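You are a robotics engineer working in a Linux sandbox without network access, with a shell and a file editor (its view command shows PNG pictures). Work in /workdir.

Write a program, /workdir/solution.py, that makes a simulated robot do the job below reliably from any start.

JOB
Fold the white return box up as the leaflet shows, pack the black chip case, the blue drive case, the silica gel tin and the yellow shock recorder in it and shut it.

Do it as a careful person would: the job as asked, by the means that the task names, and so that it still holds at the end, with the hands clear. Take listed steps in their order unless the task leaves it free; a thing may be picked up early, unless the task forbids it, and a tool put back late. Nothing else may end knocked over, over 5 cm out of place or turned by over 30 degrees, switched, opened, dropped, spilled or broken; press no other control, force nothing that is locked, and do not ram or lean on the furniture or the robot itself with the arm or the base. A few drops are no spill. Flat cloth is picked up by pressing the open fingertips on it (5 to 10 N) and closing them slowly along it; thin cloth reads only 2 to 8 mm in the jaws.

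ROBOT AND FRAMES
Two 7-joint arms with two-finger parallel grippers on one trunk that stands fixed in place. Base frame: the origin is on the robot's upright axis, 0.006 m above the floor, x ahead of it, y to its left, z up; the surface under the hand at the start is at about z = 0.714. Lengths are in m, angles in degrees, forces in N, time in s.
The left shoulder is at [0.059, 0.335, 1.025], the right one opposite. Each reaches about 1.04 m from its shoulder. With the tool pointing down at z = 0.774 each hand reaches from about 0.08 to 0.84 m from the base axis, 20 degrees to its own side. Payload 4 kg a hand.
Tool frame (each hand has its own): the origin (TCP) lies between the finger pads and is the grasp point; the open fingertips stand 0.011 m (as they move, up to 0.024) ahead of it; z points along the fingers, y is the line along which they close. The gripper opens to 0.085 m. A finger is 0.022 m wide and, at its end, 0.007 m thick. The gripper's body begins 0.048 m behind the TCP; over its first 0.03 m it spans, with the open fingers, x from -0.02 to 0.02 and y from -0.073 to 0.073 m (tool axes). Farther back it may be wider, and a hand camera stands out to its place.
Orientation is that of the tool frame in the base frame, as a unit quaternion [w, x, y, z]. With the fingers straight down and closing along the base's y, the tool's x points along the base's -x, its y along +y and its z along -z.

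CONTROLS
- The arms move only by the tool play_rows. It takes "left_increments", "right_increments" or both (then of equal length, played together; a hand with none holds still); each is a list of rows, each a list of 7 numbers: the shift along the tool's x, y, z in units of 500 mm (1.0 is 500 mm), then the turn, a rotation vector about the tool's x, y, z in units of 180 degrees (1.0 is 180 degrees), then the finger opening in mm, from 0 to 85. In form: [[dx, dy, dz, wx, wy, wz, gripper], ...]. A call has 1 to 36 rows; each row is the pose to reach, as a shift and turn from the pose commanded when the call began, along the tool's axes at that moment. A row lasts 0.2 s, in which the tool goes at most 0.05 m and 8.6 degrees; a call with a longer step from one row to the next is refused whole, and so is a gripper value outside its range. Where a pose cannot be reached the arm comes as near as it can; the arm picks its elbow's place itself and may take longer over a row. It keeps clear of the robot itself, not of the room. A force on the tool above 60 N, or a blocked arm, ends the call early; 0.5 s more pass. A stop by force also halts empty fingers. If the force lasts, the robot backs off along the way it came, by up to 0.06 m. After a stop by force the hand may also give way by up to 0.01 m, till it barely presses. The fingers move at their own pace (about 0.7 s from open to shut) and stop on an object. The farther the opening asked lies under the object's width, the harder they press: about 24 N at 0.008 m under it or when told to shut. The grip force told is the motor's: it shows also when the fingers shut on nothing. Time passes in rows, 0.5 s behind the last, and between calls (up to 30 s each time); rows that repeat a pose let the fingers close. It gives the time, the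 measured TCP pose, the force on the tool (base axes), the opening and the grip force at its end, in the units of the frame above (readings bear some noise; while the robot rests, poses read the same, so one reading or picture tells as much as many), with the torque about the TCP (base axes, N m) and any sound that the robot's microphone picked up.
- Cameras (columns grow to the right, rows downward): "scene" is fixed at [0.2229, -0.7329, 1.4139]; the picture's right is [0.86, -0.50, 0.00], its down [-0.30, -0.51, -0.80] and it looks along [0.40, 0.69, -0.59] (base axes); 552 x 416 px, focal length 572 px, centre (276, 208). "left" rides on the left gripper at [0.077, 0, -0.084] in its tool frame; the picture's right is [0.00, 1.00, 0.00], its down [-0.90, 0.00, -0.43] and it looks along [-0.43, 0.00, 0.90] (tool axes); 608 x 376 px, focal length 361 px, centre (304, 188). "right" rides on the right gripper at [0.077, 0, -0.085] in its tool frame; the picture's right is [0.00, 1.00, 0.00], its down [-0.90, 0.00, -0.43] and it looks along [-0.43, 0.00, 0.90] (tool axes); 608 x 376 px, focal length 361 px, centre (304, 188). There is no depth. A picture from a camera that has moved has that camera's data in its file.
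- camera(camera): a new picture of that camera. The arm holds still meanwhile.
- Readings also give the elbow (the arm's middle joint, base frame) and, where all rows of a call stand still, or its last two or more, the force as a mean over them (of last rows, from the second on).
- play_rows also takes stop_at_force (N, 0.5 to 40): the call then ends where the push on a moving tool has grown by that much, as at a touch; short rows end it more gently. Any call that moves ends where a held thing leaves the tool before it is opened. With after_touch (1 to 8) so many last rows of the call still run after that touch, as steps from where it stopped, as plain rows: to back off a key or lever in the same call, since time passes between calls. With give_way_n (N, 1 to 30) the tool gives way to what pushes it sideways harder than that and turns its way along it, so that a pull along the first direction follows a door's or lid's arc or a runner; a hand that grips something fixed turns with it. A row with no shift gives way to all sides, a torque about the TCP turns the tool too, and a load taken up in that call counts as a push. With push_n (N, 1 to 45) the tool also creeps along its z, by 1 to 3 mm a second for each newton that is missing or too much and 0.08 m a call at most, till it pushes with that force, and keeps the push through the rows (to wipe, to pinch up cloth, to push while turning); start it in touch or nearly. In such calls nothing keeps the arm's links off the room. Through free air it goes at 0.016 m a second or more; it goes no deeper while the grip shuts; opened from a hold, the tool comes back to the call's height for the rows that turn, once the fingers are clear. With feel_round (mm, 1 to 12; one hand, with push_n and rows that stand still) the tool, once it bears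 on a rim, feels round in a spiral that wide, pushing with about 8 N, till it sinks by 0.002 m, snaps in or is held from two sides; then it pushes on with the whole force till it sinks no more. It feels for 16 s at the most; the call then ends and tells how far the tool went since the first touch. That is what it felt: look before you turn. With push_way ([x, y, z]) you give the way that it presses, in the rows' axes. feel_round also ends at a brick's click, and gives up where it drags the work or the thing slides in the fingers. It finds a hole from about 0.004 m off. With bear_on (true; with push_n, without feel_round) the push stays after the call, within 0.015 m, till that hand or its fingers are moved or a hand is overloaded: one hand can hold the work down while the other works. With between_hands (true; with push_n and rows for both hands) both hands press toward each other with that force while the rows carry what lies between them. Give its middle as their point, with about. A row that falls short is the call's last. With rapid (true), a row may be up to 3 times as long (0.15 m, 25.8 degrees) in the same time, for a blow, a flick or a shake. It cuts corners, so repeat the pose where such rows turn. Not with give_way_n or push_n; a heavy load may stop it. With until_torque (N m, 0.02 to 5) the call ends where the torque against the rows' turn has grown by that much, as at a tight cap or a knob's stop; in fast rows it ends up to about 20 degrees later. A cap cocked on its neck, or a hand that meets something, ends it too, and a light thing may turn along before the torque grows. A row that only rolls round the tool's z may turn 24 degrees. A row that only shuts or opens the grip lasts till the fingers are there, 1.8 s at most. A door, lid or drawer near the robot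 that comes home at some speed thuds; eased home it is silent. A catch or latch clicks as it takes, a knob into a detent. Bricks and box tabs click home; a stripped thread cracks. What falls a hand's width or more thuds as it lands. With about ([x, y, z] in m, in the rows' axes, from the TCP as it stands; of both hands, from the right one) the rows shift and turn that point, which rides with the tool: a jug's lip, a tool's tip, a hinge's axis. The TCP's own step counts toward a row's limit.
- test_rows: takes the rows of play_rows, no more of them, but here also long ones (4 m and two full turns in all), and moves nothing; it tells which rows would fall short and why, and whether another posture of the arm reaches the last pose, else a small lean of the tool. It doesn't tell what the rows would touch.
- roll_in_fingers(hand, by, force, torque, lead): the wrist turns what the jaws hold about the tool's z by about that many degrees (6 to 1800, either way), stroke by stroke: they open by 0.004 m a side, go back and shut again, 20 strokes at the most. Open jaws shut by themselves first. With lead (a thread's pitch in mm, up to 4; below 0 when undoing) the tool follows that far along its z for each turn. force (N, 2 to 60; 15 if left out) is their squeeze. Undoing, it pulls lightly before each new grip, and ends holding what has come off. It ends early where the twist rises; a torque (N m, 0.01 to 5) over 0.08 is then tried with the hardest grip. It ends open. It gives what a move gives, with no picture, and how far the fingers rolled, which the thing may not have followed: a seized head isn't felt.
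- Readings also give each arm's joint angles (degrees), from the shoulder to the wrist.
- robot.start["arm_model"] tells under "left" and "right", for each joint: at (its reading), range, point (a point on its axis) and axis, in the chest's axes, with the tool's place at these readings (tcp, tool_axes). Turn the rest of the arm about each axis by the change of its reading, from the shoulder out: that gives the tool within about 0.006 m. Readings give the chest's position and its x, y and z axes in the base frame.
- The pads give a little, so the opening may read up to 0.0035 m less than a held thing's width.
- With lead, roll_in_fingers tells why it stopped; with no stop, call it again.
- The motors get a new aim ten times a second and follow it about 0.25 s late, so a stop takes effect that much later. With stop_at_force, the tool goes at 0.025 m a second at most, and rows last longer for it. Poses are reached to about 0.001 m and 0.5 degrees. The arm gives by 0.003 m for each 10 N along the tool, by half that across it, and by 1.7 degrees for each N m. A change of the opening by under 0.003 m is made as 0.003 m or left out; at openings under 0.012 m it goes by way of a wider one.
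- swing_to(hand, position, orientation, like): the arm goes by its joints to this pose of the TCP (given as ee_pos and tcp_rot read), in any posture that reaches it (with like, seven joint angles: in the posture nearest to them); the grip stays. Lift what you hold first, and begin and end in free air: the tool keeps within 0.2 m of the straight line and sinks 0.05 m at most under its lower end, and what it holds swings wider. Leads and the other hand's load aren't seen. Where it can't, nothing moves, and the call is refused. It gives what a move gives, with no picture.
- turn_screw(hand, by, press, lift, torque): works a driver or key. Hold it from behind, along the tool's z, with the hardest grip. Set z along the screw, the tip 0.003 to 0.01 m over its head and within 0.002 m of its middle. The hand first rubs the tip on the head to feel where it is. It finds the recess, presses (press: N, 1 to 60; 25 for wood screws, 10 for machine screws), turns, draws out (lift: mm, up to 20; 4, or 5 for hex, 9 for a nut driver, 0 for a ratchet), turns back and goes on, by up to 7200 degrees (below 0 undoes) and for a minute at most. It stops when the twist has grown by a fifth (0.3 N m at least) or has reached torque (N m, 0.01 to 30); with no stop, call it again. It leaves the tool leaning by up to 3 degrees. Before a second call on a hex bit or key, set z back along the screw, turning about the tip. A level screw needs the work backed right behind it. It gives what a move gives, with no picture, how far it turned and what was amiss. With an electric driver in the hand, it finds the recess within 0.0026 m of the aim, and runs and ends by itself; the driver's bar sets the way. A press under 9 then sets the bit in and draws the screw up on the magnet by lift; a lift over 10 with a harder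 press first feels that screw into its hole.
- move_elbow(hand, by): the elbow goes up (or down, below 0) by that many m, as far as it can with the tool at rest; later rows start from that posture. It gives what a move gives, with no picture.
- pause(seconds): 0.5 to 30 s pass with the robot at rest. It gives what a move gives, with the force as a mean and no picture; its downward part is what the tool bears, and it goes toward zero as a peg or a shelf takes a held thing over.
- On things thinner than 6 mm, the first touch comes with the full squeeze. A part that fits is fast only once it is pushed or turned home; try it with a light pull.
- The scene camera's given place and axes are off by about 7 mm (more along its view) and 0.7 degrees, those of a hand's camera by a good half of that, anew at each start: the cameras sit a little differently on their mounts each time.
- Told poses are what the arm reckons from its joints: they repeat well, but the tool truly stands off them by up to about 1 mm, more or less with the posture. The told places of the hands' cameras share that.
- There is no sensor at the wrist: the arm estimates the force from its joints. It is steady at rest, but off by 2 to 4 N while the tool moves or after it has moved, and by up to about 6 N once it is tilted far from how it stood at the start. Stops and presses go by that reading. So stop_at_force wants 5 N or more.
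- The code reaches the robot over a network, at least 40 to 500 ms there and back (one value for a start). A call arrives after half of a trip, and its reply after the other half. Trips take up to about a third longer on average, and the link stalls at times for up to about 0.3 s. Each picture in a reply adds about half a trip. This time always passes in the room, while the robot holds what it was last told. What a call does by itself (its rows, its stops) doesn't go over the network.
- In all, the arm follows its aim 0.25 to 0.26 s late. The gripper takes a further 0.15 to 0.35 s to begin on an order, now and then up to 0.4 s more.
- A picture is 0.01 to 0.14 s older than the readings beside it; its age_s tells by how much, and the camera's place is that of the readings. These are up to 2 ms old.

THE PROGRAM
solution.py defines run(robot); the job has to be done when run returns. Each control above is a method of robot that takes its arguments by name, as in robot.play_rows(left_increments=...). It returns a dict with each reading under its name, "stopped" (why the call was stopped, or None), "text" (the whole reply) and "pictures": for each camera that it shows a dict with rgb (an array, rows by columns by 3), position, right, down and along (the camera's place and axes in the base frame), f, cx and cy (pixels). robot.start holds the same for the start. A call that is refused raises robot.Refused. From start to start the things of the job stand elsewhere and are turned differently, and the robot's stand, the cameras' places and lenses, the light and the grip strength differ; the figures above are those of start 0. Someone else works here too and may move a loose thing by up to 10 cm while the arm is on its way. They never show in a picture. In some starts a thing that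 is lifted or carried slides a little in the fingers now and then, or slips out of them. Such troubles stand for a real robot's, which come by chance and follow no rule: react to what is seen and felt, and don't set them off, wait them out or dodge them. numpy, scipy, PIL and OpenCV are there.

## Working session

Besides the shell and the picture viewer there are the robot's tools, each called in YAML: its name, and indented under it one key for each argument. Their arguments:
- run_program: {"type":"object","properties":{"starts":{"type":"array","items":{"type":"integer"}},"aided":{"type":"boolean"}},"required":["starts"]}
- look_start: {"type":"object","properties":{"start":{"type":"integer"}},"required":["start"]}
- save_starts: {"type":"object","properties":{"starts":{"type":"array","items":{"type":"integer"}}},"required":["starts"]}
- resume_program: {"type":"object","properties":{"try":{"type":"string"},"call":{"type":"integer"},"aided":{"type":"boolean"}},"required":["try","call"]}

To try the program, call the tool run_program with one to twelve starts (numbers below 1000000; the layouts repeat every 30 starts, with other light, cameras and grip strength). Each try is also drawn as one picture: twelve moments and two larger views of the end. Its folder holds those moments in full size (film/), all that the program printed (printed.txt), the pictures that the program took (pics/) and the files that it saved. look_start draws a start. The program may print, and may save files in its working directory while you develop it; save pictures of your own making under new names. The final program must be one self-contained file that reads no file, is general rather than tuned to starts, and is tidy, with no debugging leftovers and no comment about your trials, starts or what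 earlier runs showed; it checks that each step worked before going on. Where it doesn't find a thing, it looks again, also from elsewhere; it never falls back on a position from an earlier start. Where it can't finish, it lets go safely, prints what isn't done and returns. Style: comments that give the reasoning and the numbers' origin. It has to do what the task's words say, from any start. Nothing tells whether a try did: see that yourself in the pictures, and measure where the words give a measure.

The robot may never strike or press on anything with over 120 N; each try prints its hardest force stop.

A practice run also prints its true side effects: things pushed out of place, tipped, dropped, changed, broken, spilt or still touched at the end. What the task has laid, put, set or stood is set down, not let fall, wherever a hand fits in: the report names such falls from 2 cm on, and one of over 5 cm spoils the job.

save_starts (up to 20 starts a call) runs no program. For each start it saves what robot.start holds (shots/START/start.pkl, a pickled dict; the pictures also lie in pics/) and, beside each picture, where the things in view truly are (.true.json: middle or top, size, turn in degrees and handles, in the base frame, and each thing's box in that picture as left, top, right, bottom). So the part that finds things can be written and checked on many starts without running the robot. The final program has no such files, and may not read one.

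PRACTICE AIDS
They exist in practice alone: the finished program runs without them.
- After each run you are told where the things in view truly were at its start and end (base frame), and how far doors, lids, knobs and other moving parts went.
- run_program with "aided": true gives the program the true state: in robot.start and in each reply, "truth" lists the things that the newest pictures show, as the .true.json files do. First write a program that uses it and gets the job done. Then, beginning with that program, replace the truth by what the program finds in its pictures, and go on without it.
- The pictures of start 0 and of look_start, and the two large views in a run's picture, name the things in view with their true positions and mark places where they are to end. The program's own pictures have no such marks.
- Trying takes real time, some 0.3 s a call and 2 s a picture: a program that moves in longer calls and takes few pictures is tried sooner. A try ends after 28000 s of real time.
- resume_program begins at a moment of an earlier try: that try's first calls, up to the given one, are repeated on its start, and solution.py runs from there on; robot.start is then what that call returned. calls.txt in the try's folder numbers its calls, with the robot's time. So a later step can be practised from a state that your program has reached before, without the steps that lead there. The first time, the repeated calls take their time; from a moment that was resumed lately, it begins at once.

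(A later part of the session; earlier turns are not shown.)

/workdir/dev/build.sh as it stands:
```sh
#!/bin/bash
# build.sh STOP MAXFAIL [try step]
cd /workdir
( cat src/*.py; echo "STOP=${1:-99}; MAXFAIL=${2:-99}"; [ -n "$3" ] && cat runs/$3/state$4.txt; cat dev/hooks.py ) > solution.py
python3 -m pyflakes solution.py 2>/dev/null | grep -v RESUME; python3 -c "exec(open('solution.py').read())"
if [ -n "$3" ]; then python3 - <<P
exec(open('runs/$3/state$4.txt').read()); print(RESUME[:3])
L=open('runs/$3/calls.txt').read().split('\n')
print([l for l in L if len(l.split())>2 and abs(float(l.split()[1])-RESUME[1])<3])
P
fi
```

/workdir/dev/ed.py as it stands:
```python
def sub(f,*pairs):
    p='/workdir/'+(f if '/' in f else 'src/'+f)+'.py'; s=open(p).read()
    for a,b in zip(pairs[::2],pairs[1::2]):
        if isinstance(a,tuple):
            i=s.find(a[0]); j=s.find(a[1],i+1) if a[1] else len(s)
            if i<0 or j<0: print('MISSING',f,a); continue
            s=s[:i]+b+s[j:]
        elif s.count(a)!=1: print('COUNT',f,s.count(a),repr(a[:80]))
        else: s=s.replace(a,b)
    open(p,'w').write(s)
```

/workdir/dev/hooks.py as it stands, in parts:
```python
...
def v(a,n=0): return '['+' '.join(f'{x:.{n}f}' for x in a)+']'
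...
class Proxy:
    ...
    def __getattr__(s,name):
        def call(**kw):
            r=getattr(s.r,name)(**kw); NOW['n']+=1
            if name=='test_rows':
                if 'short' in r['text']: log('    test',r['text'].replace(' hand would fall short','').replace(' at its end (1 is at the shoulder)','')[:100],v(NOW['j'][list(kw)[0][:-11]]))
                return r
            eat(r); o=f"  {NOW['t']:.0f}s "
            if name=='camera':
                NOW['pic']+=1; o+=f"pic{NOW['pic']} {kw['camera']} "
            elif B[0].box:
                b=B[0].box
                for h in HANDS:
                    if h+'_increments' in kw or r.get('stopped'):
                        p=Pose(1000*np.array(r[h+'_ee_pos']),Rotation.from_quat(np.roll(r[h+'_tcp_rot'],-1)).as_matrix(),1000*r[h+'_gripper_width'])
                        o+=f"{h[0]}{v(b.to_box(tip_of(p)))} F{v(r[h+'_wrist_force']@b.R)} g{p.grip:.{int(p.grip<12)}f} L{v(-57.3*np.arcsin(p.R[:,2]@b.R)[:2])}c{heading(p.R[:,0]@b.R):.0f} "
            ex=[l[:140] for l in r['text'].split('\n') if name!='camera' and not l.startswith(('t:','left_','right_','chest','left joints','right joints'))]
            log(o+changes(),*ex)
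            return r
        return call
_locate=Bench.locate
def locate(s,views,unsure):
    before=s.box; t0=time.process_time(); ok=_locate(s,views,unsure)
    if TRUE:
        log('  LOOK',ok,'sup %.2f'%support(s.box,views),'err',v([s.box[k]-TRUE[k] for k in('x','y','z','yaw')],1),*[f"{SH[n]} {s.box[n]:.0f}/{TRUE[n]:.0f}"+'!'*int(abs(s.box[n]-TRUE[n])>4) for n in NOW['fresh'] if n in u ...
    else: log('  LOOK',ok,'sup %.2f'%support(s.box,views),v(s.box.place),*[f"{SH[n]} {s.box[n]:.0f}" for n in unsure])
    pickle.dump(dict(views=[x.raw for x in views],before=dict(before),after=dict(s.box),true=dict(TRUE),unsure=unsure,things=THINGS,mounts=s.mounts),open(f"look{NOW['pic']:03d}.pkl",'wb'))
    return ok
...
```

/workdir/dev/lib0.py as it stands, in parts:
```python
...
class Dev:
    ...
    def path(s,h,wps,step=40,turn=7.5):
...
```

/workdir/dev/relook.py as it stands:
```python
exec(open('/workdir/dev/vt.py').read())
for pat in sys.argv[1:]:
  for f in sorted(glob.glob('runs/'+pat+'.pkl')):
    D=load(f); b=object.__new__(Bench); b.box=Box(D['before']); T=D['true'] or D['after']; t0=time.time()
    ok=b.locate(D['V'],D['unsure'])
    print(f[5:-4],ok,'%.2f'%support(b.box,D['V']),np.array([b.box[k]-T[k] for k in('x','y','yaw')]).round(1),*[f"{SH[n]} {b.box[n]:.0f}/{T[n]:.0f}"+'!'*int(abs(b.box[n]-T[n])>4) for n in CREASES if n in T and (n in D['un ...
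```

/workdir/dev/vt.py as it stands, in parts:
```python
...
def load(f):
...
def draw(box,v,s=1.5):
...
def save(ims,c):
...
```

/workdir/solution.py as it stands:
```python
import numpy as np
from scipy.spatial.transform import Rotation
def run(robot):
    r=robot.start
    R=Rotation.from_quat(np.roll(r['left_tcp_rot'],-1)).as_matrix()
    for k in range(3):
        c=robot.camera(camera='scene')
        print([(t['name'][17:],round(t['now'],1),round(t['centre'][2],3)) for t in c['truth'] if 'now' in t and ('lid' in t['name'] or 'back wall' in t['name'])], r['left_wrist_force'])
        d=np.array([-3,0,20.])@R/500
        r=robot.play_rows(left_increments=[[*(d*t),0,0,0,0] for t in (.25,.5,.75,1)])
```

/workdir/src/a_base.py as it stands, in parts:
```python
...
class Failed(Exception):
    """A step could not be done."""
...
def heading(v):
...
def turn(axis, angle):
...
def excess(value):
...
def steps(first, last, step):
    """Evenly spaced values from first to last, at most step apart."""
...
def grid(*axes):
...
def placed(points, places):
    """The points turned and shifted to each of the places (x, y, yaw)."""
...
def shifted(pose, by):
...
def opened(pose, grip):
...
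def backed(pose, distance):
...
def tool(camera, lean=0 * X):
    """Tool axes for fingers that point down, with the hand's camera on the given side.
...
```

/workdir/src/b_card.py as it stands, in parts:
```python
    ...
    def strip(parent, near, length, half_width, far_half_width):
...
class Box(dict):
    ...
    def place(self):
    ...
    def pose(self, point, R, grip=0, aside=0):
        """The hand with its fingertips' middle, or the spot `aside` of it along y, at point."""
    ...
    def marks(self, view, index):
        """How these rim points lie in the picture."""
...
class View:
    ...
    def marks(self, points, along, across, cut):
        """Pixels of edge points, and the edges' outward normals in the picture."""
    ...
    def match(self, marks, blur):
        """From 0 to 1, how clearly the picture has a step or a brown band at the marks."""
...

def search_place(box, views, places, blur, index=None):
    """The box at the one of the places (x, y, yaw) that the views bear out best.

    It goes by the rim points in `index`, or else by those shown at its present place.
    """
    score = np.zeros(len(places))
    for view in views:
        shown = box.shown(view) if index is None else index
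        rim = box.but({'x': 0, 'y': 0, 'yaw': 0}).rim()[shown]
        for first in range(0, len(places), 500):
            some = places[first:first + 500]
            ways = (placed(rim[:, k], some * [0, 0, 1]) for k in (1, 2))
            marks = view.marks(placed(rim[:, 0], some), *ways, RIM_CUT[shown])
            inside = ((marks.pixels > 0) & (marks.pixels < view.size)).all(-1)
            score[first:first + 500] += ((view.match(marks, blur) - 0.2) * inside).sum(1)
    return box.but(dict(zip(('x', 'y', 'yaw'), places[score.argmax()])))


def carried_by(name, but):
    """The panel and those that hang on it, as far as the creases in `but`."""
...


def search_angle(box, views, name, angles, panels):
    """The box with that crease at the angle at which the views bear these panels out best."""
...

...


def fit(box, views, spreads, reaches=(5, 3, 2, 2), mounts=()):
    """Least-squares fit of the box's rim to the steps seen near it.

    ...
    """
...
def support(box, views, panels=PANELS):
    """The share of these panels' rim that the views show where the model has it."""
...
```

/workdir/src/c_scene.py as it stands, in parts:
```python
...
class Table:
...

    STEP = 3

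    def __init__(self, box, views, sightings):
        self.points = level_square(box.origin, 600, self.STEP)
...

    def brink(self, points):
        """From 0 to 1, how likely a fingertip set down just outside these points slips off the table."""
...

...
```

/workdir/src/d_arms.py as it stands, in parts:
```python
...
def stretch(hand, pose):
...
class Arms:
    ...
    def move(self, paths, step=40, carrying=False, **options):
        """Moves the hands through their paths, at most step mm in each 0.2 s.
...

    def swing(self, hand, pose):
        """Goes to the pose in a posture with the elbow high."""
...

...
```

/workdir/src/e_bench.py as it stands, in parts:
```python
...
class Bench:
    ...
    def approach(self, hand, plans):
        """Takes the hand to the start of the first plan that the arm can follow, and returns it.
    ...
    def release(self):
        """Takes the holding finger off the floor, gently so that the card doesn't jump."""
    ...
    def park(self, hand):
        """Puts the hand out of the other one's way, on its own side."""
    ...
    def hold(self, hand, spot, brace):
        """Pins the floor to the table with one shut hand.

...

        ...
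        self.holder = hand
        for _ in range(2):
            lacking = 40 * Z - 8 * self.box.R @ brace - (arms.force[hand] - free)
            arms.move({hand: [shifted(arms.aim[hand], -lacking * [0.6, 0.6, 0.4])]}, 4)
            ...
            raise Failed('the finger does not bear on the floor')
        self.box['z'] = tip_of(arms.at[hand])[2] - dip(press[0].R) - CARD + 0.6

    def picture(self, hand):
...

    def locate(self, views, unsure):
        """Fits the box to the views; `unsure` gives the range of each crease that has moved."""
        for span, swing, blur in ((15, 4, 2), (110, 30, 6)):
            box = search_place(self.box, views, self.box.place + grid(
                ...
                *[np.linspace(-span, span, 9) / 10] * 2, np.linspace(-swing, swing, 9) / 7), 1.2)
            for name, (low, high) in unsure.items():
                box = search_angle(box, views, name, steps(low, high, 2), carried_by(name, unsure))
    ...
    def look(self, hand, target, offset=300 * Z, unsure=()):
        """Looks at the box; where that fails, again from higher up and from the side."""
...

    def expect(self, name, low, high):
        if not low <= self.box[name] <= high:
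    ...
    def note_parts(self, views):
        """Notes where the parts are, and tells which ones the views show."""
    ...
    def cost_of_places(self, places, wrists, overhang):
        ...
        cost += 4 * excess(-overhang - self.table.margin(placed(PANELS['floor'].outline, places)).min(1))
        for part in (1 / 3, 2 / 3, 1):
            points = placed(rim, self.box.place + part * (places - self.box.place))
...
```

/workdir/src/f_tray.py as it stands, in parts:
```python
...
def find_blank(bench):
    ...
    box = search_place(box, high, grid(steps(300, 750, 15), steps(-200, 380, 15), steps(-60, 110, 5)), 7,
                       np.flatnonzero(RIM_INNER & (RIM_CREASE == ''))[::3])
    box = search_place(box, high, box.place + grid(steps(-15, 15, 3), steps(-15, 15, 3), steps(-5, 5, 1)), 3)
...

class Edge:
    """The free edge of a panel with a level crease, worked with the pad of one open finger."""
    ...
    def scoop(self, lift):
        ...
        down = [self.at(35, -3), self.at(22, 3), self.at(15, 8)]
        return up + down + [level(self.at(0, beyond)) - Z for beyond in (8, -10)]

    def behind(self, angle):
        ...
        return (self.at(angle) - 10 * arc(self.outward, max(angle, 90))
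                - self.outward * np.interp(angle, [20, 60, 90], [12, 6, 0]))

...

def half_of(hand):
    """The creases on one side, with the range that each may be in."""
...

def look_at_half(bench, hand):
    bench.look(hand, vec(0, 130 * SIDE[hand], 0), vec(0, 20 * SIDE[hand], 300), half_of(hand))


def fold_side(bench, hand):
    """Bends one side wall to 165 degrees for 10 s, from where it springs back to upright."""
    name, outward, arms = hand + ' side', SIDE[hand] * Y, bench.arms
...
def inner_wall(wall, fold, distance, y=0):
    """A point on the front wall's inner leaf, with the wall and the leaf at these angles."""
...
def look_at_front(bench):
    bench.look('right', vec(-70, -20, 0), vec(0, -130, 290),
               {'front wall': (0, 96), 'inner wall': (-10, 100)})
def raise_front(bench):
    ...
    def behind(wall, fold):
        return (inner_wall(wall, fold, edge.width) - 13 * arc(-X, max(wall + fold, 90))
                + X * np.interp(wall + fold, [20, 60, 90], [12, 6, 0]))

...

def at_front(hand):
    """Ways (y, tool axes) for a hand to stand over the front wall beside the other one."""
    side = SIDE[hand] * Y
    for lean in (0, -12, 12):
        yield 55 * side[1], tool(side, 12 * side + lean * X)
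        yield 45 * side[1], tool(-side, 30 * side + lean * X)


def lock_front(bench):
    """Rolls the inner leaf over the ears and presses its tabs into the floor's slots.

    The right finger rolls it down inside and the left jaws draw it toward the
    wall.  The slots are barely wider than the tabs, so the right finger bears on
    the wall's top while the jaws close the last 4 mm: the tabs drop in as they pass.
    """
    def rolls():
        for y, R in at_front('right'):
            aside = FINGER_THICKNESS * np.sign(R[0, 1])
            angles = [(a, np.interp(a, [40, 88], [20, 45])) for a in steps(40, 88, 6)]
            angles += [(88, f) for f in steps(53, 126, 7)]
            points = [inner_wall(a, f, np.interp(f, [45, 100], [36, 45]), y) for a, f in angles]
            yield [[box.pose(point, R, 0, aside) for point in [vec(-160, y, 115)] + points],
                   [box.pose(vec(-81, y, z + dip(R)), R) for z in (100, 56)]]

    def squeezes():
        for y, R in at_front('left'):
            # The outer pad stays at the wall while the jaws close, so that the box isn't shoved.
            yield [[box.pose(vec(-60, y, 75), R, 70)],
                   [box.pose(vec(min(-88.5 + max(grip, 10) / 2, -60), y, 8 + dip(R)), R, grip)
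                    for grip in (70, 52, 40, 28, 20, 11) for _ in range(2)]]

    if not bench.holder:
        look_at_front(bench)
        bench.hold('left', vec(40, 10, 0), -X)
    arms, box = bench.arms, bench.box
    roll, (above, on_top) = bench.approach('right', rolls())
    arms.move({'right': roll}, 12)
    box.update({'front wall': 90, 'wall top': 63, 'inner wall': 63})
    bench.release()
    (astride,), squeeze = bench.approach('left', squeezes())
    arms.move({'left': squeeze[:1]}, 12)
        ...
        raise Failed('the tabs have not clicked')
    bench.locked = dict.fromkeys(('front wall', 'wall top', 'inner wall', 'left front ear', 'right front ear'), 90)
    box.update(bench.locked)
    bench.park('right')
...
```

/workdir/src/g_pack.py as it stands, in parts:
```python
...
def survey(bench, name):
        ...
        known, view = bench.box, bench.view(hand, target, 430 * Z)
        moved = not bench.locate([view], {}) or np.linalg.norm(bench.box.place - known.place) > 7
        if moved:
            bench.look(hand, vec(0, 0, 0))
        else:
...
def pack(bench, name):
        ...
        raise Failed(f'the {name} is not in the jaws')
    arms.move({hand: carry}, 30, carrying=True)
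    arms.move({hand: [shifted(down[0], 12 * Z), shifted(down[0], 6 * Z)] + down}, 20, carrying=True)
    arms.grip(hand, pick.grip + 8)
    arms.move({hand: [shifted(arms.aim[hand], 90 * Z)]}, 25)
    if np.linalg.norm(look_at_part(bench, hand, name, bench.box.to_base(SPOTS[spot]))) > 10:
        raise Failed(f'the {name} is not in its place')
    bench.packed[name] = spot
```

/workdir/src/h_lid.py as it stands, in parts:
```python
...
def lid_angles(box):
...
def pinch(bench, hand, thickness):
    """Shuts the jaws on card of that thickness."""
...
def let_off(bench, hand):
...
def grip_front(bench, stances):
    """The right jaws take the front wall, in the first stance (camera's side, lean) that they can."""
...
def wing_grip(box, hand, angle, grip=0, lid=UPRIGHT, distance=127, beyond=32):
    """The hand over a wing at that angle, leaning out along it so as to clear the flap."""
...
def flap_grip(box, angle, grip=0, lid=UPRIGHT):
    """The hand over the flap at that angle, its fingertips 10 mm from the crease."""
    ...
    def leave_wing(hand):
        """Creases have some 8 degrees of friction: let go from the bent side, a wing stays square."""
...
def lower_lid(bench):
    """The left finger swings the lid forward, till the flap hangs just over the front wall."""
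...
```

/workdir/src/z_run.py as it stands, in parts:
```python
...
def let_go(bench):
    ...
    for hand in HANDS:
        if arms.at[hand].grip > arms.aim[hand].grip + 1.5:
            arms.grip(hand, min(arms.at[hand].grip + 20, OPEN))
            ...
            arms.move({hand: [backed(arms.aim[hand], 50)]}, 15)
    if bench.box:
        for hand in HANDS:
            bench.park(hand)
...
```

```bash
cd /workdir && cat > tmp/e1.py <<'E'
import sys; sys.path.insert(0,'/workdir/dev')
from ed import sub
sub('d_arms',
'''    def swing(self''','''    def bear(self, hand, force, free):
        """Shifts the aim till the work pushes back with that force; `free` was read out of touch."""
        for _ in range(3):
            lacking = force - (self.force[hand] - free)
            if np.linalg.norm(lacking) > 5:
                self.move({hand: [shifted(self.aim[hand], -lacking * [0.6, 0.6, 0.4])]}, 4)
            if self.force[hand][2] - free[2] < 0.4 * force[2]:
                raise Failed(f'the {hand} fingertips do not bear on the card')

    def swing(self''')
sub('e_bench',
('        for _ in range(2):\n            lacking',"        self.box['z'] = tip_of"),
"        arms.bear(hand, 38 * Z - 8 * self.box.R @ brace, free)\n",
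('        for span, swing, blur in','            for name, (low, high)'),
'''        for searches in ((), ((110, 23, 30, 21, 6),)):
            box = self.box
            for span, count, swing, turns, blur in (*searches, (15, 15, 4, 9, 2), (1.5, 5, 0.6, 5, 1.2)):
                box = search_place(box, views, box.place + grid(
                    *[np.linspace(-span, span, count)] * 2, np.linspace(-swing, swing, turns)), blur)
''',
'''        for part in (1 / 3, 2 / 3, 1):''','''        cost += 2 * excess(20 - self.table.short_of_board(placed(rim, places)).min(1))
        for part in (1 / 3, 2 / 3, 1):''')
sub('c_scene',
'''    STEP = 3
''','''    STEP = 3
    DEPTH = 700     # measured in pictures; a raised board stands over the far edge
''',
'''    def brink(''','''    def short_of_board(self, points):
        normal, distance = self.edges[1]
        return self.DEPTH - (distance - points @ normal)

    def brink(''')
sub('f_tray',
'(8, -10)]','(8, -17)]',
'''self.outward * np.interp(angle, [20, 60, 90], [12, 6, 0]))''','''self.outward * pad_press(angle))''',
'''+ X * np.interp(wall + fold, [20, 60, 90], [12, 6, 0]))''','''+ X * pad_press(wall + fold))''',
'''class Edge:''','''def pad_press(angle):
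    """How far a pad aims into an edge that it lifts: the flatter the card, the more friction it needs."""
    return np.interp(angle, [20, 60, 90], [17, 7, 0])


class Edge:''',
('def at_front(','    bench.locked = '),
'''def at_front(hand):
    """Ways (y, tool axes) for a hand to stand over the front wall beside the other one."""
    side = SIDE[hand] * Y
    for lean in (0, -8, 8):
        yield 55 * side[1], tool(side, 12 * side + lean * X)
        yield 45 * side[1], tool(-side, 30 * side + lean * X)


def roll_front(bench):
    """The right fingertips roll the inner leaf over the ears and down inside.

    They press close behind the wall's top strip for a while, or its outer
    crease would stay stiff and leave all the bending to the inner one.
    Returns the hand's poses over and on the wall's top.
    """
    def plans():
        for y, R in at_front('right'):
            aside = FINGER_THICKNESS * np.sign(R[0, 1])
            points = [inner_wall(*stage, y) for stage in stages]
            yield [[box.pose(point, R, 0, aside) for point in [points[0] + vec(-20, 0, 45)] + points],
                   [box.pose(vec(-81, y, z + dip(R)), R) for z in (100, 56)]]

    box = bench.box
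    stages = [(a, np.interp(a, [40, 88], [20, 35]), np.interp(a, [64, 88], [36, 19]))
              for a in steps(min(box['front wall'] - 6, 40), 88, 6)]
    stages += [(88, f, np.interp(f, [45, 110], [18, 45])) for f in steps(45, 126, 6)]
    folded = box['wall top'] + box['inner wall']
    if folded > 50:
        stages = [(a, np.clip(folded + 22, f, 126), max(distance, 38)) for a, f, distance in stages]
    roll, top = bench.approach('right', plans())
    bench.arms.move({'right': roll}, 12)
    box.update({'front wall': 88, 'wall top': 70, 'inner wall': 68})
    return top


def squeeze_front(bench):
    """The left jaws straddle the wall and draw the inner leaf up to it.

    The outer pad first pushes the wall back to its place and then stays there.
    While the jaws are wide, their knuckles let in no more than 42 mm of the wall.
    """
    def plans():
        for y, R in at_front('left'):
            z = 15 + 2.7 * dip(R)
            stages = [(-118, 0, 85), (-88.5, 0, 66), (-88.5, 0, 52), (-88.5, 0, 40), (-88.5, 0, 28),
                      (-88.5, 4, 20), (-88.5, 8, 11)]
            yield [[bench.box.pose(vec(-75.5, y, height), R, OPEN) for height in (75, z)],
                   [bench.box.pose(vec(pad + grip / 2, y, z - lower), R, grip)
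                    for pad, lower, grip in stages for _ in range(2)]]

    down, squeeze = bench.approach('left', plans())
    bench.arms.move({'left': down}, 12)
    bench.arms.move({'left': squeeze}, 4)
    bench.arms.grip('left', 0)


def lock_front(bench):
    """Folds the inner leaf down and presses its tabs into the floor's slots.

    The slots are barely wider than the tabs, so the right finger bears on the
    wall's top while the jaws close the last 4 mm: the tabs drop in as they pass.
    """
    arms = bench.arms
    if not bench.holder:
        bench.box.update({'front wall': 50, 'wall top': 40, 'inner wall': 45})
        look_at_front(bench)
        bench.hold('left', vec(40, 10, 0), -X)
    above, on_top = roll_front(bench)
    bench.release()
    squeeze_front(bench)
    arms.move({'right': [above, shifted(on_top, 8 * Z)]}, 20)
    free = arms.force['right']
    arms.move({'right': [shifted(on_top, -6 * Z)]}, 3)
    for force in (41, 45, 49, 49):
        arms.bear('right', 15 * Z, free)
        arms.grip('left', 13)
        arms.bear('right', force * Z, free)
        for grip in (7, 0, 11):
            arms.grip('left', grip)
        if arms.clicks >= 2:
            break
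    arms.grip('left', 30)
    arms.bear('right', 48 * Z, free)
    arms.move({'left': [backed(arms.aim['left'], 70)]}, 12)
    arms.move({'right': [shifted(on_top, 5 * Z), above]}, 8)
    if arms.clicks < 2:
        raise Failed('the tabs have not clicked')
''',
'    box.update(bench.locked)','    bench.box.update(bench.locked)')
sub('g_pack',
('    arms.move({hand: carry}, 30, carrying=True)','    arms.grip(hand, pick.grip + 8)'),
'''    try:
        arms.move({hand: carry}, 30, carrying=True)
        arms.move({hand: [shifted(down[0], 12 * Z), shifted(down[0], 6 * Z)] + down}, 20, carrying=True)
    except Failed:
        if arms.holds(hand):
            up = shifted(arms.aim[hand], (carry[0].tcp - arms.aim[hand].tcp) * Z)
            arms.move({hand: [up, carry[0], opened(pick, carry[0].grip)]}, 12)
        raise
''')
sub('d_arms','''    def bear(''','''    def holds(self, hand):
        return self.at[hand].grip > self.aim[hand].grip + 1.5

    def bear(''')
sub('z_run',
('        if arms.at[hand].grip > arms.aim','    if bench.box:\n        for'),
'''        if 1.5 < arms.at[hand].grip < 24 or arms.holds(hand):
            arms.grip(hand, min(arms.at[hand].grip + 20, OPEN))
        if bench.box and bench.box.gap([arms.at[hand]]) < 40:
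            arms.move({hand: [backed(arms.aim[hand], 60)]}, 15)
''')
sub('dev/hooks',
'''c{heading(p.R[:,0]@b.R):.0f} "''','''c{heading(p.R[:,0]@b.R):.0f} "
                        J=r[h+'_joint angles']; E=1000*r[h+'_elbow'][2]
                        open('joints.txt','a').write(f"{NOW['t']} {NOW.get('k')} {h} {E:.0f} {stretch(h,p):.0f} {v(J)} {v(p.tcp)} {v(p.R[:,2],2)} {v(p.R[:,0],2)}\\n")
                        if E<1000 or abs(J[6])>158 or 'out of reach' in r['text']: o+=f"E{E:.0f} J{v(J)} "''',
'l[:140]','l[:220]',
"        k=k[0]\n","        k=NOW['k']=k[0]\n")
E
python3 tmp/e1.py; dev/build.sh 99 3; python3 dev/relook.py '055_start1/look01[567]' '055_start0/look01[6-9]' '055_start5/look01[6-9]' '055_start3/look01[6-9]'; python3 - <<'E'
import pickle,glob
f=glob.glob('/workdir/shots/*/start.pkl')[0]
m=pickle.load(open(f,'rb'))['arm_model']
import numpy as np
for h in m:
    if h in('left','right'):
        x=m[h]
        print(h, {k:v for k,v in x.items() if k!='joints'})
        for j in x['joints']: print(j)
E
```

```text
left {'at': [-41.0, 36.87, -67.52, 87.19, 34.4, 79.05, 150.93], 'range': [[-175.0, 175.0], [-126.0, 126.0], [-175.0, 175.0], [2.0, 145.0], [-175.0, 175.0], [-117.0, 117.0], [-175.0, 175.0]], 'point': [[0.06, 0.33, -0.1284], [0.0565, 0.3341, 0.0], [0.1476, 0.4217, 0.1683], [0.2409, 0.4996, 0.3401], [0.4178, 0.3952, 0.3041], [0.5086, 0.3446, 0.2839], [0.5086, 0.3445, 0.1165]], 'axis': [[0.0, 0.0, -1.0], [-0.656, 0.7547, 0.0], [0.4529, 0.3936, 0.8], [0.307, 0.7735, -0.5545], [0.8582, -0.4768, -0.19], [0.4857, 0.8741, 0.0004], [0.0001, 0.0003, -1.0]], 'slides': [False, False, False, False, False, False, False], 'tcp': [0.5086, 0.3445, -0.0256], 'tool_axes': [[-1.0, -0.0001, -0.0001], [-0.0001, 1.0, 0.0003], [0.0001, 0.0003, -1.0]]}Traceback (most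 recent call last):
  File "/workdir/dev/relook.py", line 5, in <module>
    ok=b.locate(D['V'],D['unsure'])
  File "/workdir/src/e_bench.py", line 116, in locate
    if abs(box[name]) > 5 and name not in self.locked}
                                          ^^^^^^^^^^^
AttributeError: 'Bench' object has no attribute 'locked'
Traceback (most recent call last):
  File "<stdin>", line 9, in <module>
KeyError: 'joints'
```

```bash
cd /workdir && sed -i "s/b=object.__new__(Bench);/b=object.__new__(Bench); b.locked={};/" dev/relook.py && cat > tmp/e1.py <<'E'
import sys; sys.path.insert(0,'/workdir/dev')
from ed import sub
sub('h_lid',
'''def slide_tray(''','''def take_tray(bench, stances):
    """Unless the right jaws have the front wall already, looks where it is and takes it."""
    if not bench.arms.holds('right'):
        bench.park('left')
        bench.look('right', vec(0, -20, 0))
        grip_front(bench, stances)


def slide_tray(''',
'''UPRIGHT = (72, 18)      # back wall and lid while the wings are bent
''','''UPRIGHT = (72, 18)      # back wall and lid while the wings are bent
SPRUNG_BACK = {'back wall': 42, 'lid': 10}
# How the right hand holds the front wall: the side that its camera is on, and its lean.
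FOR_SLIDING = [(Y, 20), (-Y, 20), (Y, 0), (-Y, 0)]
CLEAR_OF_LID = [(-Y, 38), (-Y, 28)]
''',
'''in the first stance (camera's side, lean) that they can''','''in the first of the stances that they can''',
'''            bench.box = way[-1]
            return
''','''            bench.box = way[-1]
            break
    if not bench.arms.holds('right'):
        raise Failed('the tray has slipped out of the jaws')
''',
('def look_at_lid','def raise_lid'),
'''def look_at_lid(bench, *also):
    unsure = {'back wall': (0, 80), **dict.fromkeys(also, (0, 110))}
    bench.look('left', vec(90, 30, 40), vec(-90, 110, 330), unsure)


''',
("    bench.park('left')\n    bench.look('right', vec(0, -20, 0))\n    grip_front(bench, [(cam","    slide_tray(bench, {'left': [(225"),
"    take_tray(bench, FOR_SLIDING)\n",
'''    box, grip = bench.box, arms.aim['right']
    _, under''','''    box, grip = bench.box, arms.aim['right']
    if box['back wall'] > 30:
        return
    _, under''',
"box.update({'back wall': 40, 'lid': 10})","box.update(SPRUNG_BACK)",
"    grip_front(bench, [(-Y, 38), (-Y, 28)])","    grip_front(bench, CLEAR_OF_LID)",
'''    R = turn(Z, SIDE[hand] * angle)
''','''    R = turn(Y, (90 - sum(lid)) * sin(angle)) @ turn(Z, SIDE[hand] * angle)
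''',
('def bend_wings_and_flap','    def roll(hand'),
'''def stand_lid(bench):
    """The left jaws take the left wing and stand the lid upright by it.

    A flat wing leans too far back to be pinched, so the rear pad pushes it upright first.
    """
    arms, box = bench.arms, bench.box
    wing, rest, shares = box['left wing'], lid_angles(box), np.linspace(0, 1, 10)
    flat = wing < 40
    grip, distance = (70, 108) if flat else (50, 127)
    start = [wing_grip(box, 'left', wing, grip, rest, distance, beyond) for beyond in (90, 32)]
    stand = [wing_grip(box, 'left', wing, 0, rest + t * (UPRIGHT - rest), distance) for t in shares]
    upright = wing_grip(box, 'left', wing)
    bench.approach('left', [[start, stand, [wing_grip(box, 'left', a) for a in steps(wing, 156, 7)]]])
    arms.move({'left': start}, 20)
    if flat:
        arms.move({'left': [opened(shifted(pose, -7 * box.R @ X), 70 - 56 * t)
                            for pose, t in zip(stand + [upright], [*shares, 1])]})
        arms.move({'left': [upright]}, 3)
    else:
        pinch(bench, 'left', CARD)
        arms.move({'left': stand})
    pinch(bench, 'left', CARD)
    box['back wall'], box['lid'] = UPRIGHT


def bend_wings_and_flap(bench):
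    """Stands the lid upright, and bends each wing and then the flap in the jaws."""
''',
'''    arms = bench.arms
    slide_tray(bench, {'left': [(184''','''    arms, again = bench.arms, not bench.arms.holds('right')
    if again:
        bench.box.update(SPRUNG_BACK)
    take_tray(bench, FOR_SLIDING)
    slide_tray(bench, {'left': [(184''',
("    look_at_lid(bench)\n    box, rest = bench.box","    arms.move({'right': straddle}, 20)"),
'''    look_at_lid(bench, *('left wing', 'right wing', 'flap') * again)
    stand_lid(bench)
    let_off(bench, 'right')
    box = bench.box
    _, straddle, _ = bench.approach('right', [[
        [wing_grip(box, 'right', box['right wing'], 50, distance=170, beyond=70)],
        [wing_grip(box, 'right', box['right wing'], 50)], roll('right', box['right wing'], 156)]])
''',
"roll(hand, 0, 70) for hand in HANDS","roll(hand, box[hand + ' wing'], 70) for hand in HANDS",
"for a in steps(first, last, 7)]\n\n    def leave","for a in np.linspace(first, last, 13)]\n\n    def leave",
"[[[backed(flap_grip(box, 0, 60), 65)], [flap_grip(box, 0, 60)]]])","[[[backed(over_flap, 65)], [over_flap]]])",
"    leave_wing('left')\n\n","    leave_wing('left')\n\n    flap = box['flap']\n    over_flap = flap_grip(box, flap, 60)\n",
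"flap_grip(box, 60 * t, 0,","flap_grip(box, flap + t * (60 - flap), 0,",
("    bench.look('left', vec(90, 30, 40), vec(-90, 110, 330), {'back wall': (20","    bench.expect('flap'"),
"    look_at_lid(bench, 'flap')\n",
'''def shut_lid(bench):''','''def is_shut(bench):
    """Looks whether the lid lies flush.  If it has sprung open, the back wall has gone with it."""
    bench.park('left')
    view, known, guesses = bench.view('right', vec(20, 0, 50), vec(-50, -70, 320)), bench.box, []
    for wall in (88, 50):
        bench.box = known.but({'back wall': wall})
        if bench.locate([view], {'lid': (0, 96)}):
            guesses.append(bench.box)
    if not guesses:
        raise Failed('the box is not found')
    bench.box = max(guesses, key=lambda box: support(box, [view]))
    return bench.box['lid'] > 86 and not bench.note_parts([view])


def shut_lid(bench):''',
'''    lower_lid(bench)
    arms, box''','''    if not bench.arms.holds('right'):
        if is_shut(bench):
            return
        grip_front(bench, CLEAR_OF_LID)
    lower_lid(bench)
    arms, box''',
("    bench.park('left')\n    bench.look('right', vec(0, 0, 50)",None),
'''    if not is_shut(bench):
        raise Failed('the lid has not stayed shut')


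''')
E
python3 tmp/e1.py; dev/build.sh 99 3; python3 dev/relook.py '055_start1/look01[567]' '055_start0/look01[6-9]' '055_start5/look01[6-9]' '055_start3/look01[6-9]'
```

```text
055_start1/look015 True 0.94 [-0.8 -0.5 -0.3] FW 38/38 WT 7/17! IW 28/16! 0.5s
055_start1/look016 True 0.65 [-0.4 -0.4  0.2] FW 90/51! WT 63/43! IW 88/49! 1.7s
055_start1/look017 True 0.73 [-1.   0.3  0.2] FW 91/51! WT 63/43! IW 88/49! 1.9s
055_start0/look016 False 0.13 [-56.3 -28.6  -2.7] FW 90/38! WT 63/1! IW 63/76! LS 93/79! LFE 92/74! RFE 93/88! 1.9s
055_start0/look017 False 0.09 [-56.3 -28.6  -2.7] FW 90/38! WT 63/1! IW 63/76! LS 93/79! LFE 92/74! RFE 93/88! 2.0s
055_start0/look018 False 0.10 [-56.3 -28.6  -2.7] FW 90/38! WT 63/1! IW 63/76! LS 93/79! LFE 92/74! RFE 93/88! 1.9s
055_start0/look019 False 0.09 [-56.3 -28.6  -2.7] FW 90/38! WT 63/1! IW 63/76! LS 93/79! LFE 92/74! RFE 93/88! 1.9s
055_start5/look016 True 0.60 [-19.7 -21.7   0.3] FW 89/52! WT 63/43! IW -4/66! 1.8s
055_start5/look017 True 0.54 [-25.3 -27.2   0.4] FW 97/52! WT 63/43! IW -12/66! 1.9s
055_start5/look018 False 0.21 [-33.5 -38.4  -1.7] FW 90/30! WT 63/43! IW 63/66 LS 91/85! LFE 90/82! 1.9s
055_start5/look019 False 0.24 [-33.5 -38.4  -1.7] FW 90/30! WT 63/43! IW 63/66 LS 91/85! LFE 90/82! 1.9s
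055_start3/look016 True 0.63 [ 1.5 -2.1 -0.5] FW 90/52! WT 63/45! IW 88/47! 1.7s
055_start3/look017 False 0.13 [-24.4  11.9   8.6] FW 90/41! WT 63/45! IW 63/47! LFE 93/88! 1.6s
055_start3/look018 True 0.52 [ 0.6 -2.5 -0.4] FW 73/41! WT 63/45! IW 13/47! LFE 93/88! 1.8s
055_start3/look019 True 0.58 [ 2.2 -1.8 -0.1] FW 61/32! WT 63/45! IW 4/47! 1.6s
```

```bash
cd /workdir && sed "s/b.box=Box(D\['before'\]);/b.box=Box(D['before']).but({'front wall':50,'wall top':40,'inner wall':45});/" dev/relook.py > tmp/rl.py; python3 tmp/rl.py '055_start1/look01[67]' '055_start0/look01[6-9]' '055_start5/look01[6-9]' '055_start3/look01[6-9]' '055_start6/look01[6-9]'; cat > tmp/q.py <<'E'
exec(open('/workdir/dev/vt.py').read())
ims=[]
for f in ['055_start0/look016','055_start1/look016']:
    D=load('runs/'+f+'.pkl'); T=D['true']; b=Box(D['before']).but({k:v for k,v in T.items() if k!='tilt'})
    ims.append(draw(b,D['V'][0],1.1))
save(ims,2)
E
python3 tmp/q.py
```

```text
055_start1/look016 True 0.72 [ 1.4 -1.1  1. ] FW 63/51! IW 28/49! 0.6s
055_start1/look017 True 0.57 [8.  0.7 0.2] FW 60/51! IW 23/49! 1.7s
055_start0/look016 False 0.06 [-56.3 -28.6  -2.7] FW 50/38! WT 40/1! IW 45/76! LS 93/79! LFE 92/74! RFE 93/88! 1.6s
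055_start0/look017 False 0.05 [-56.3 -28.6  -2.7] FW 50/38! WT 40/1! IW 45/76! LS 93/79! LFE 92/74! RFE 93/88! 1.7s
055_start0/look018 False 0.04 [-56.3 -28.6  -2.7] FW 50/38! WT 40/1! IW 45/76! LS 93/79! LFE 92/74! RFE 93/88! 1.6s
055_start0/look019 False 0.05 [-56.3 -28.6  -2.7] FW 50/38! WT 40/1! IW 45/76! LS 93/79! LFE 92/74! RFE 93/88! 1.7s
055_start5/look016 True 0.90 [-0.9  0.3  0.2] FW 53/52 IW 71/66! 0.5s
055_start5/look017 True 0.91 [-1.2 -0.3  0.3] FW 54/52 IW 67/66 1.7s
055_start5/look018 True 0.89 [-1.1 -0.2  0.4] FW 31/30 IW 67/66 LFE 90/82! 1.6s
055_start5/look019 True 0.84 [-1.5  0.2  0.5] FW 31/30 IW 69/66 LFE 90/82! 1.8s
055_start3/look016 True 0.56 [11.2 -6.8 -0.4] FW 59/52! WT 41/45! IW 24/47! 1.7s
055_start3/look017 True 0.92 [ 1.3 -2.  -0.6] FW 43/41 WT 40/45! IW 50/47 1.8s
055_start3/look018 True 0.88 [ 1.2 -2.1 -0.6] FW 43/41 WT 41/45! IW 50/47 1.9s
055_start3/look019 True 0.52 [-17.2  10.    0.2] FW 64/32! WT 40/45! IW 22/47! RS 97/92! 0.6s
055_start6/look016 True 0.78 [-5.8  2.2 -0.1] FW 59/52! IW 72/74 0.6s
055_start6/look017 True 0.79 [0.5 1.  0.6] FW 42/31! IW 53/82! LFE 91/87! 1.8s
055_start6/look018 True 0.58 [-47.3 -11.2   0.6] FW 64/12! WT 40/32! IW 12/69! LFE 92/78! 1.8s
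055_start6/look019 True 0.80 [0.  0.9 0.9] FW 25/12! WT 41/32! IW 35/69! LFE 92/78! 1.9s
```

View /workdir/tmp/m.png

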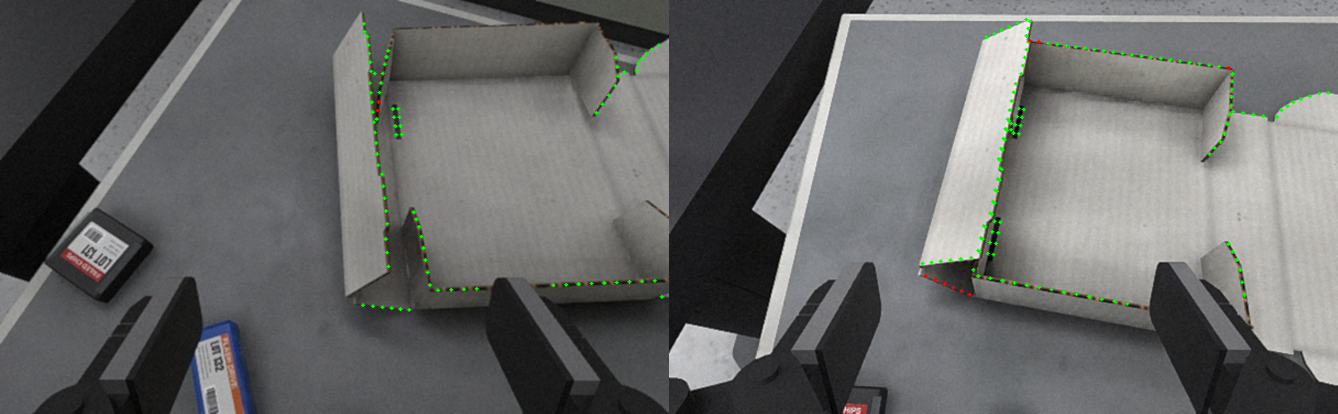

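```bash
cd /workdir && cat > tmp/e1.py <<'E'
import sys; sys.path.insert(0,'/workdir/dev')
from ed import sub
sub('b_card',
('def search_place(','        rim = box.but'),
'''def search_place(box, views, places, blur, panels=PANELS, index=None):
    """The box at the one of the places (x, y, yaw) that the views bear out best.

    It goes by the rim points in `index`, or else by what is shown of the panels at its present place.
    """
    score = np.zeros(len(places))
    for view in views:
        shown = box.shown(view, panels) if index is None else index
''',
('def search_angle(','def fit('),
'''def search_angles(box, views, ranges, panels):
    """The box with these creases at the angles at which the views bear the panels out best.

    Only the last crease needs fine steps, since it makes up for those before it.
    """
    def score(trial):
        return (sum((view.match(trial.marks(view, trial.shown(view, panels)), 1.2) - 0.15).sum() for view in views)
                - 0.01 * sum(abs(trial[name] - box[name]) for name in ranges))

    *earlier, last = ranges.values()
    angles = grid(*(steps(*span, 5) for span in earlier), steps(*last, 2))
    return max((box.but(dict(zip(ranges, row))) for row in angles), key=score)


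''',
'def carried_by(name, but):','def carried_by(name, but=()):')
sub('e_bench',
('    def locate(','    def expect('),
'''    def locate(self, views, *unsure):
        """Fits the box to the views, first near its known place and then within 110 mm of it.

        Each of `unsure` gives the ranges of creases that have moved and are searched together.
        """
        moved = [name for ranges in unsure for name in ranges]
        sure = [name for name in PANELS if not any(name in carried_by(crease) for crease in moved)]
        for wide in ([], [(110, 23, 30, 21, 6)]):
            box = self.box
            for span, count, swing, turns, blur in wide + [(15, 15, 4, 9, 2), (1.5, 5, 0.6, 5, 1.2)]:
                around = grid(*[np.linspace(-span, span, count)] * 2, np.linspace(-swing, swing, turns))
                box = search_place(box, views, box.place + around, blur, sure)
            if support(box, views, sure) > 0.45:
                for ranges in unsure:
                    box = search_angles(box, views, ranges, sum((carried_by(name, moved) for name in ranges), []))
                bent = {name: 5 if name in moved else 2 for name in CREASES
                        if abs(box[name]) > 5 and name not in self.locked}
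                box = fit(box, views, {'x': 5, 'y': 5, 'yaw': 2, **bent})
                if support(box, views) > 0.6:
                    self.box = box
                    return True
        return False

    def look(self, hand, target, offset, *unsure):
        """Looks at the box; where that fails, again from high over the whole of it."""
        first = self.view(hand, target, offset)
        if not (self.locate([first], *unsure)
                or self.locate([first, self.view(hand, 50 * X, vec(-40, 60 * SIDE[hand], 400))], *unsure)):
            raise Failed('the box is not found')

''')
sub('f_tray',
"                       np.flatnonzero(RIM_INNER","                       index=np.flatnonzero(RIM_INNER",
('def half_of(','def fold_side('),
'''def look_at_half(bench, hand):
    bench.look(hand, vec(0, 130 * SIDE[hand], 0), vec(0, 20 * SIDE[hand], 300), {hand + ' side': (0, 112)},
               {hand + ' front ear': (-50, 110)}, {hand + ' back ear': (-50, 110)})


''',
"vec(-70, -20, 0), vec(0, -130, 290)","vec(-30, -20, 0), vec(-40, -130, 290)")
sub('g_pack',"bench.locate([view], {})","bench.locate([view])","bench.look(hand, vec(0, 0, 0))","bench.look(hand, 0 * X, 300 * Z)")
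sub('h_lid',
"bench.look('right', vec(0, -20, 0))","bench.look('right', vec(0, -20, 0), vec(-30, -20, 300), {'back wall': (0, 80)})",
("    unsure = {'back wall': (0, 80)","def raise_lid"),
'''    bench.look('left', vec(90, 30, 40), vec(-90, 110, 330), {'back wall': (0, 80)},
               *({name: (0, 110)} for name in also))


''',
('def is_shut(','def shut_lid('),
'''def is_shut(bench):
    """Looks whether the lid lies flush and hides the parts."""
    bench.park('left')
    bench.look('right', vec(20, 0, 50), vec(-50, -90, 310), {'back wall': (28, 88), 'lid': (0, 96)})
    return bench.box['lid'] > 86 and not bench.note_parts([bench.picture('right')])


''')
sub('dev/hooks',
'''def locate(s,views,unsure):
    before=s.box; t0=time.process_time(); ok=_locate(s,views,unsure)''','''def locate(s,views,*groups):
    before=s.box; t0=time.process_time(); ok=_locate(s,views,*groups); unsure={n:x for g in groups for n,x in g.items()}''')
s=open('/workdir/dev/relook.py').read()
s=s.replace("ok=b.locate(D['V'],D['unsure'])","U=D['unsure']; G=[U] if 'inner wall' in U or len(U)>1 and 'lid' in U else [{n:x} for n,x in U.items()]\n    if 'inner wall' in U and b.box['wall top']>50: b.box.update({'front wall':50,'wall top':40,'inner wall':45})\n    ok=b.locate(D['V'],*G)")
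open('/workdir/dev/relook.py','w').write(s)
E
python3 tmp/e1.py; dev/build.sh 99 3; python3 dev/relook.py '055_start*/look*' > tmp/rl.txt; wc -l tmp/rl.txt; python3 - <<'E'
import re
for l in open('/workdir/tmp/rl.txt'):
    m=re.match(r'(\S+) (\w+) ([\d.]+) \[(.*?)\]',l); e=[abs(float(x)) for x in m[4].split()]
    if m[2]=='False' or float(m[3])<0.8 or max(e)>2.5: print(l.strip()[9:130])
E
```

```text
180 tmp/rl.txt
0/look016 False 0.06 [-56.3 -28.6  -2.7] FW 50/38! WT 40/1! IW 45/76! LS 93/79! LFE 92/74! RFE 93/88! 5.3s
0/look017 True 0.73 [-1.3  0.8 -0.3] FW 30/38! WT 39/1! IW 49/76! LS 92/79! LFE 92/74! 5.4s
0/look018 False 0.04 [-56.3 -28.6  -2.7] FW 50/38! WT 40/1! IW 45/76! LS 93/79! LFE 92/74! RFE 93/88! 5.4s
0/look019 True 0.74 [-1.2  0.7 -0.3] FW 30/38! WT 39/1! IW 49/76! LS 92/79! LFE 92/74! 5.4s
2/look033 True 0.70 [-1.6  1.5 -0.3] 0.2s
2/look035 False 0.21 [ 5.6  0.5 -2.1] LID 62/60 0.7s
3/look019 True 0.94 [ 2.7 -1.8 -0.3] FW 32/32 IW 52/47! 5.3s
4/look016 False 0.01 [ 183.7 -242.7 -179.9] FW 50/90! WT 40/59! IW 45/117! BW 0/-63! LS 93/88! RBE 94/76! 4.9s
4/look017 False 0.01 [ 183.7 -242.7 -179.9] FW 50/90! WT 40/59! IW 45/117! BW 0/-63! LS 93/88! RBE 94/76! 0.7s
4/look018 False 0.01 [ 184.7 -241.7 -179.9] FW 50/90! WT 40/59! IW 45/117! BW 0/-64! LS 93/88! RBE 94/76! 5.0s
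4/look019 False 0.01 [ 184.7 -241.7 -179.9] FW 50/90! WT 40/59! IW 45/117! BW 0/-63! LS 93/88! RBE 94/76! 0.7s
4/look020 False 0.01 [ 182.7 -242.7 -178.9] FW 50/90! WT 40/59! IW 45/117! BW 0/-63! LS 93/88! RBE 94/76! 4.4s
4/look021 False 0.01 [ 182.7 -242.7 -178.9] FW 50/90! WT 40/59! IW 45/117! BW 0/-63! LS 93/88! RBE 94/76! 0.6s
6/look019 True 0.74 [-0.3  1.8  0.6] FW 10/12 WT 40/32! IW 89/69! LFE 92/78! 4.9s
7/look035 True 0.76 [ 0.  -1.5  0.1] LID 59/59 0.3s
8/look033 True 0.71 [-0.9  0.7  0.2] WT 91/79! IW 90/101! BW 0/0 LW 0/24! 0.3s
8/look035 True 0.70 [-0.9  0.5  0.3] WT 91/79! IW 90/101! BW 0/0 LW 0/24! 0.3s
8/look036 True 0.69 [-0.6 -0.3 -0.5] WT 91/79! IW 90/102! BW 0/-0 LW 0/26! 0.3s
8/look038 True 0.69 [-1.   1.  -0.6] WT 91/79! IW 90/102! BW 0/0 LW 0/26! 0.3s
8/look039 True 0.69 [-1.2 -0.2 -0.4] WT 91/78! IW 90/102! BW 0/-0 LW 0/27! 0.3s
9/look036 True 0.76 [-0.8  0.9  0.4] 0.1s
9/look038 True 0.74 [-2.  -2.1  0.1] LID 61/62 0.2s
```

```bash
cd /workdir && grep -h LOOK runs/055_start2/log.txt | tail -4;  grep -h LOOK runs/055_start9/log.txt | tail -4; cat > tmp/q.py <<'E'
exec(open('/workdir/dev/vt.py').read())
ims=[]
for f in sys.argv[1:]:
    D=load('runs/'+f+'.pkl'); T=D['true']; b=Box(D['before']).but({k:v for k,v in T.items() if k not in('tilt','back wall')})
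    b=Box(D['after'])
    ims.append(draw(b,D['V'][0],1.1))
save(ims,2)
E
python3 tmp/q.py 055_start2/look03{3,4,5,6}
```

```text
  LOOK True sup 0.74 err [-1.0 1.5 -0.0 -0.3] 0.2s
  LOOK True sup 0.96 err [0.6 0.5 -0.0 -0.1] BW 41/42 0.5s
  LOOK True sup 0.55 err [0.2 -0.7 -0.0 -0.1] LID 60/60 0.3s
  LOOK True sup 0.84 err [0.3 -0.0 0.3 0.2] LID 90/93 0.4s
  LOOK True sup 0.76 err [-0.6 0.9 0.5 0.4] 0.2s
  LOOK True sup 0.88 err [0.6 0.7 0.5 -0.4] BW 43/41 0.5s
  LOOK True sup 0.73 err [-2.3 -2.1 0.5 0.1] LID 62/62 0.3s
  LOOK True sup 0.97 err [-1.2 -1.1 0.5 -0.2] LID 92/93 0.4s
```

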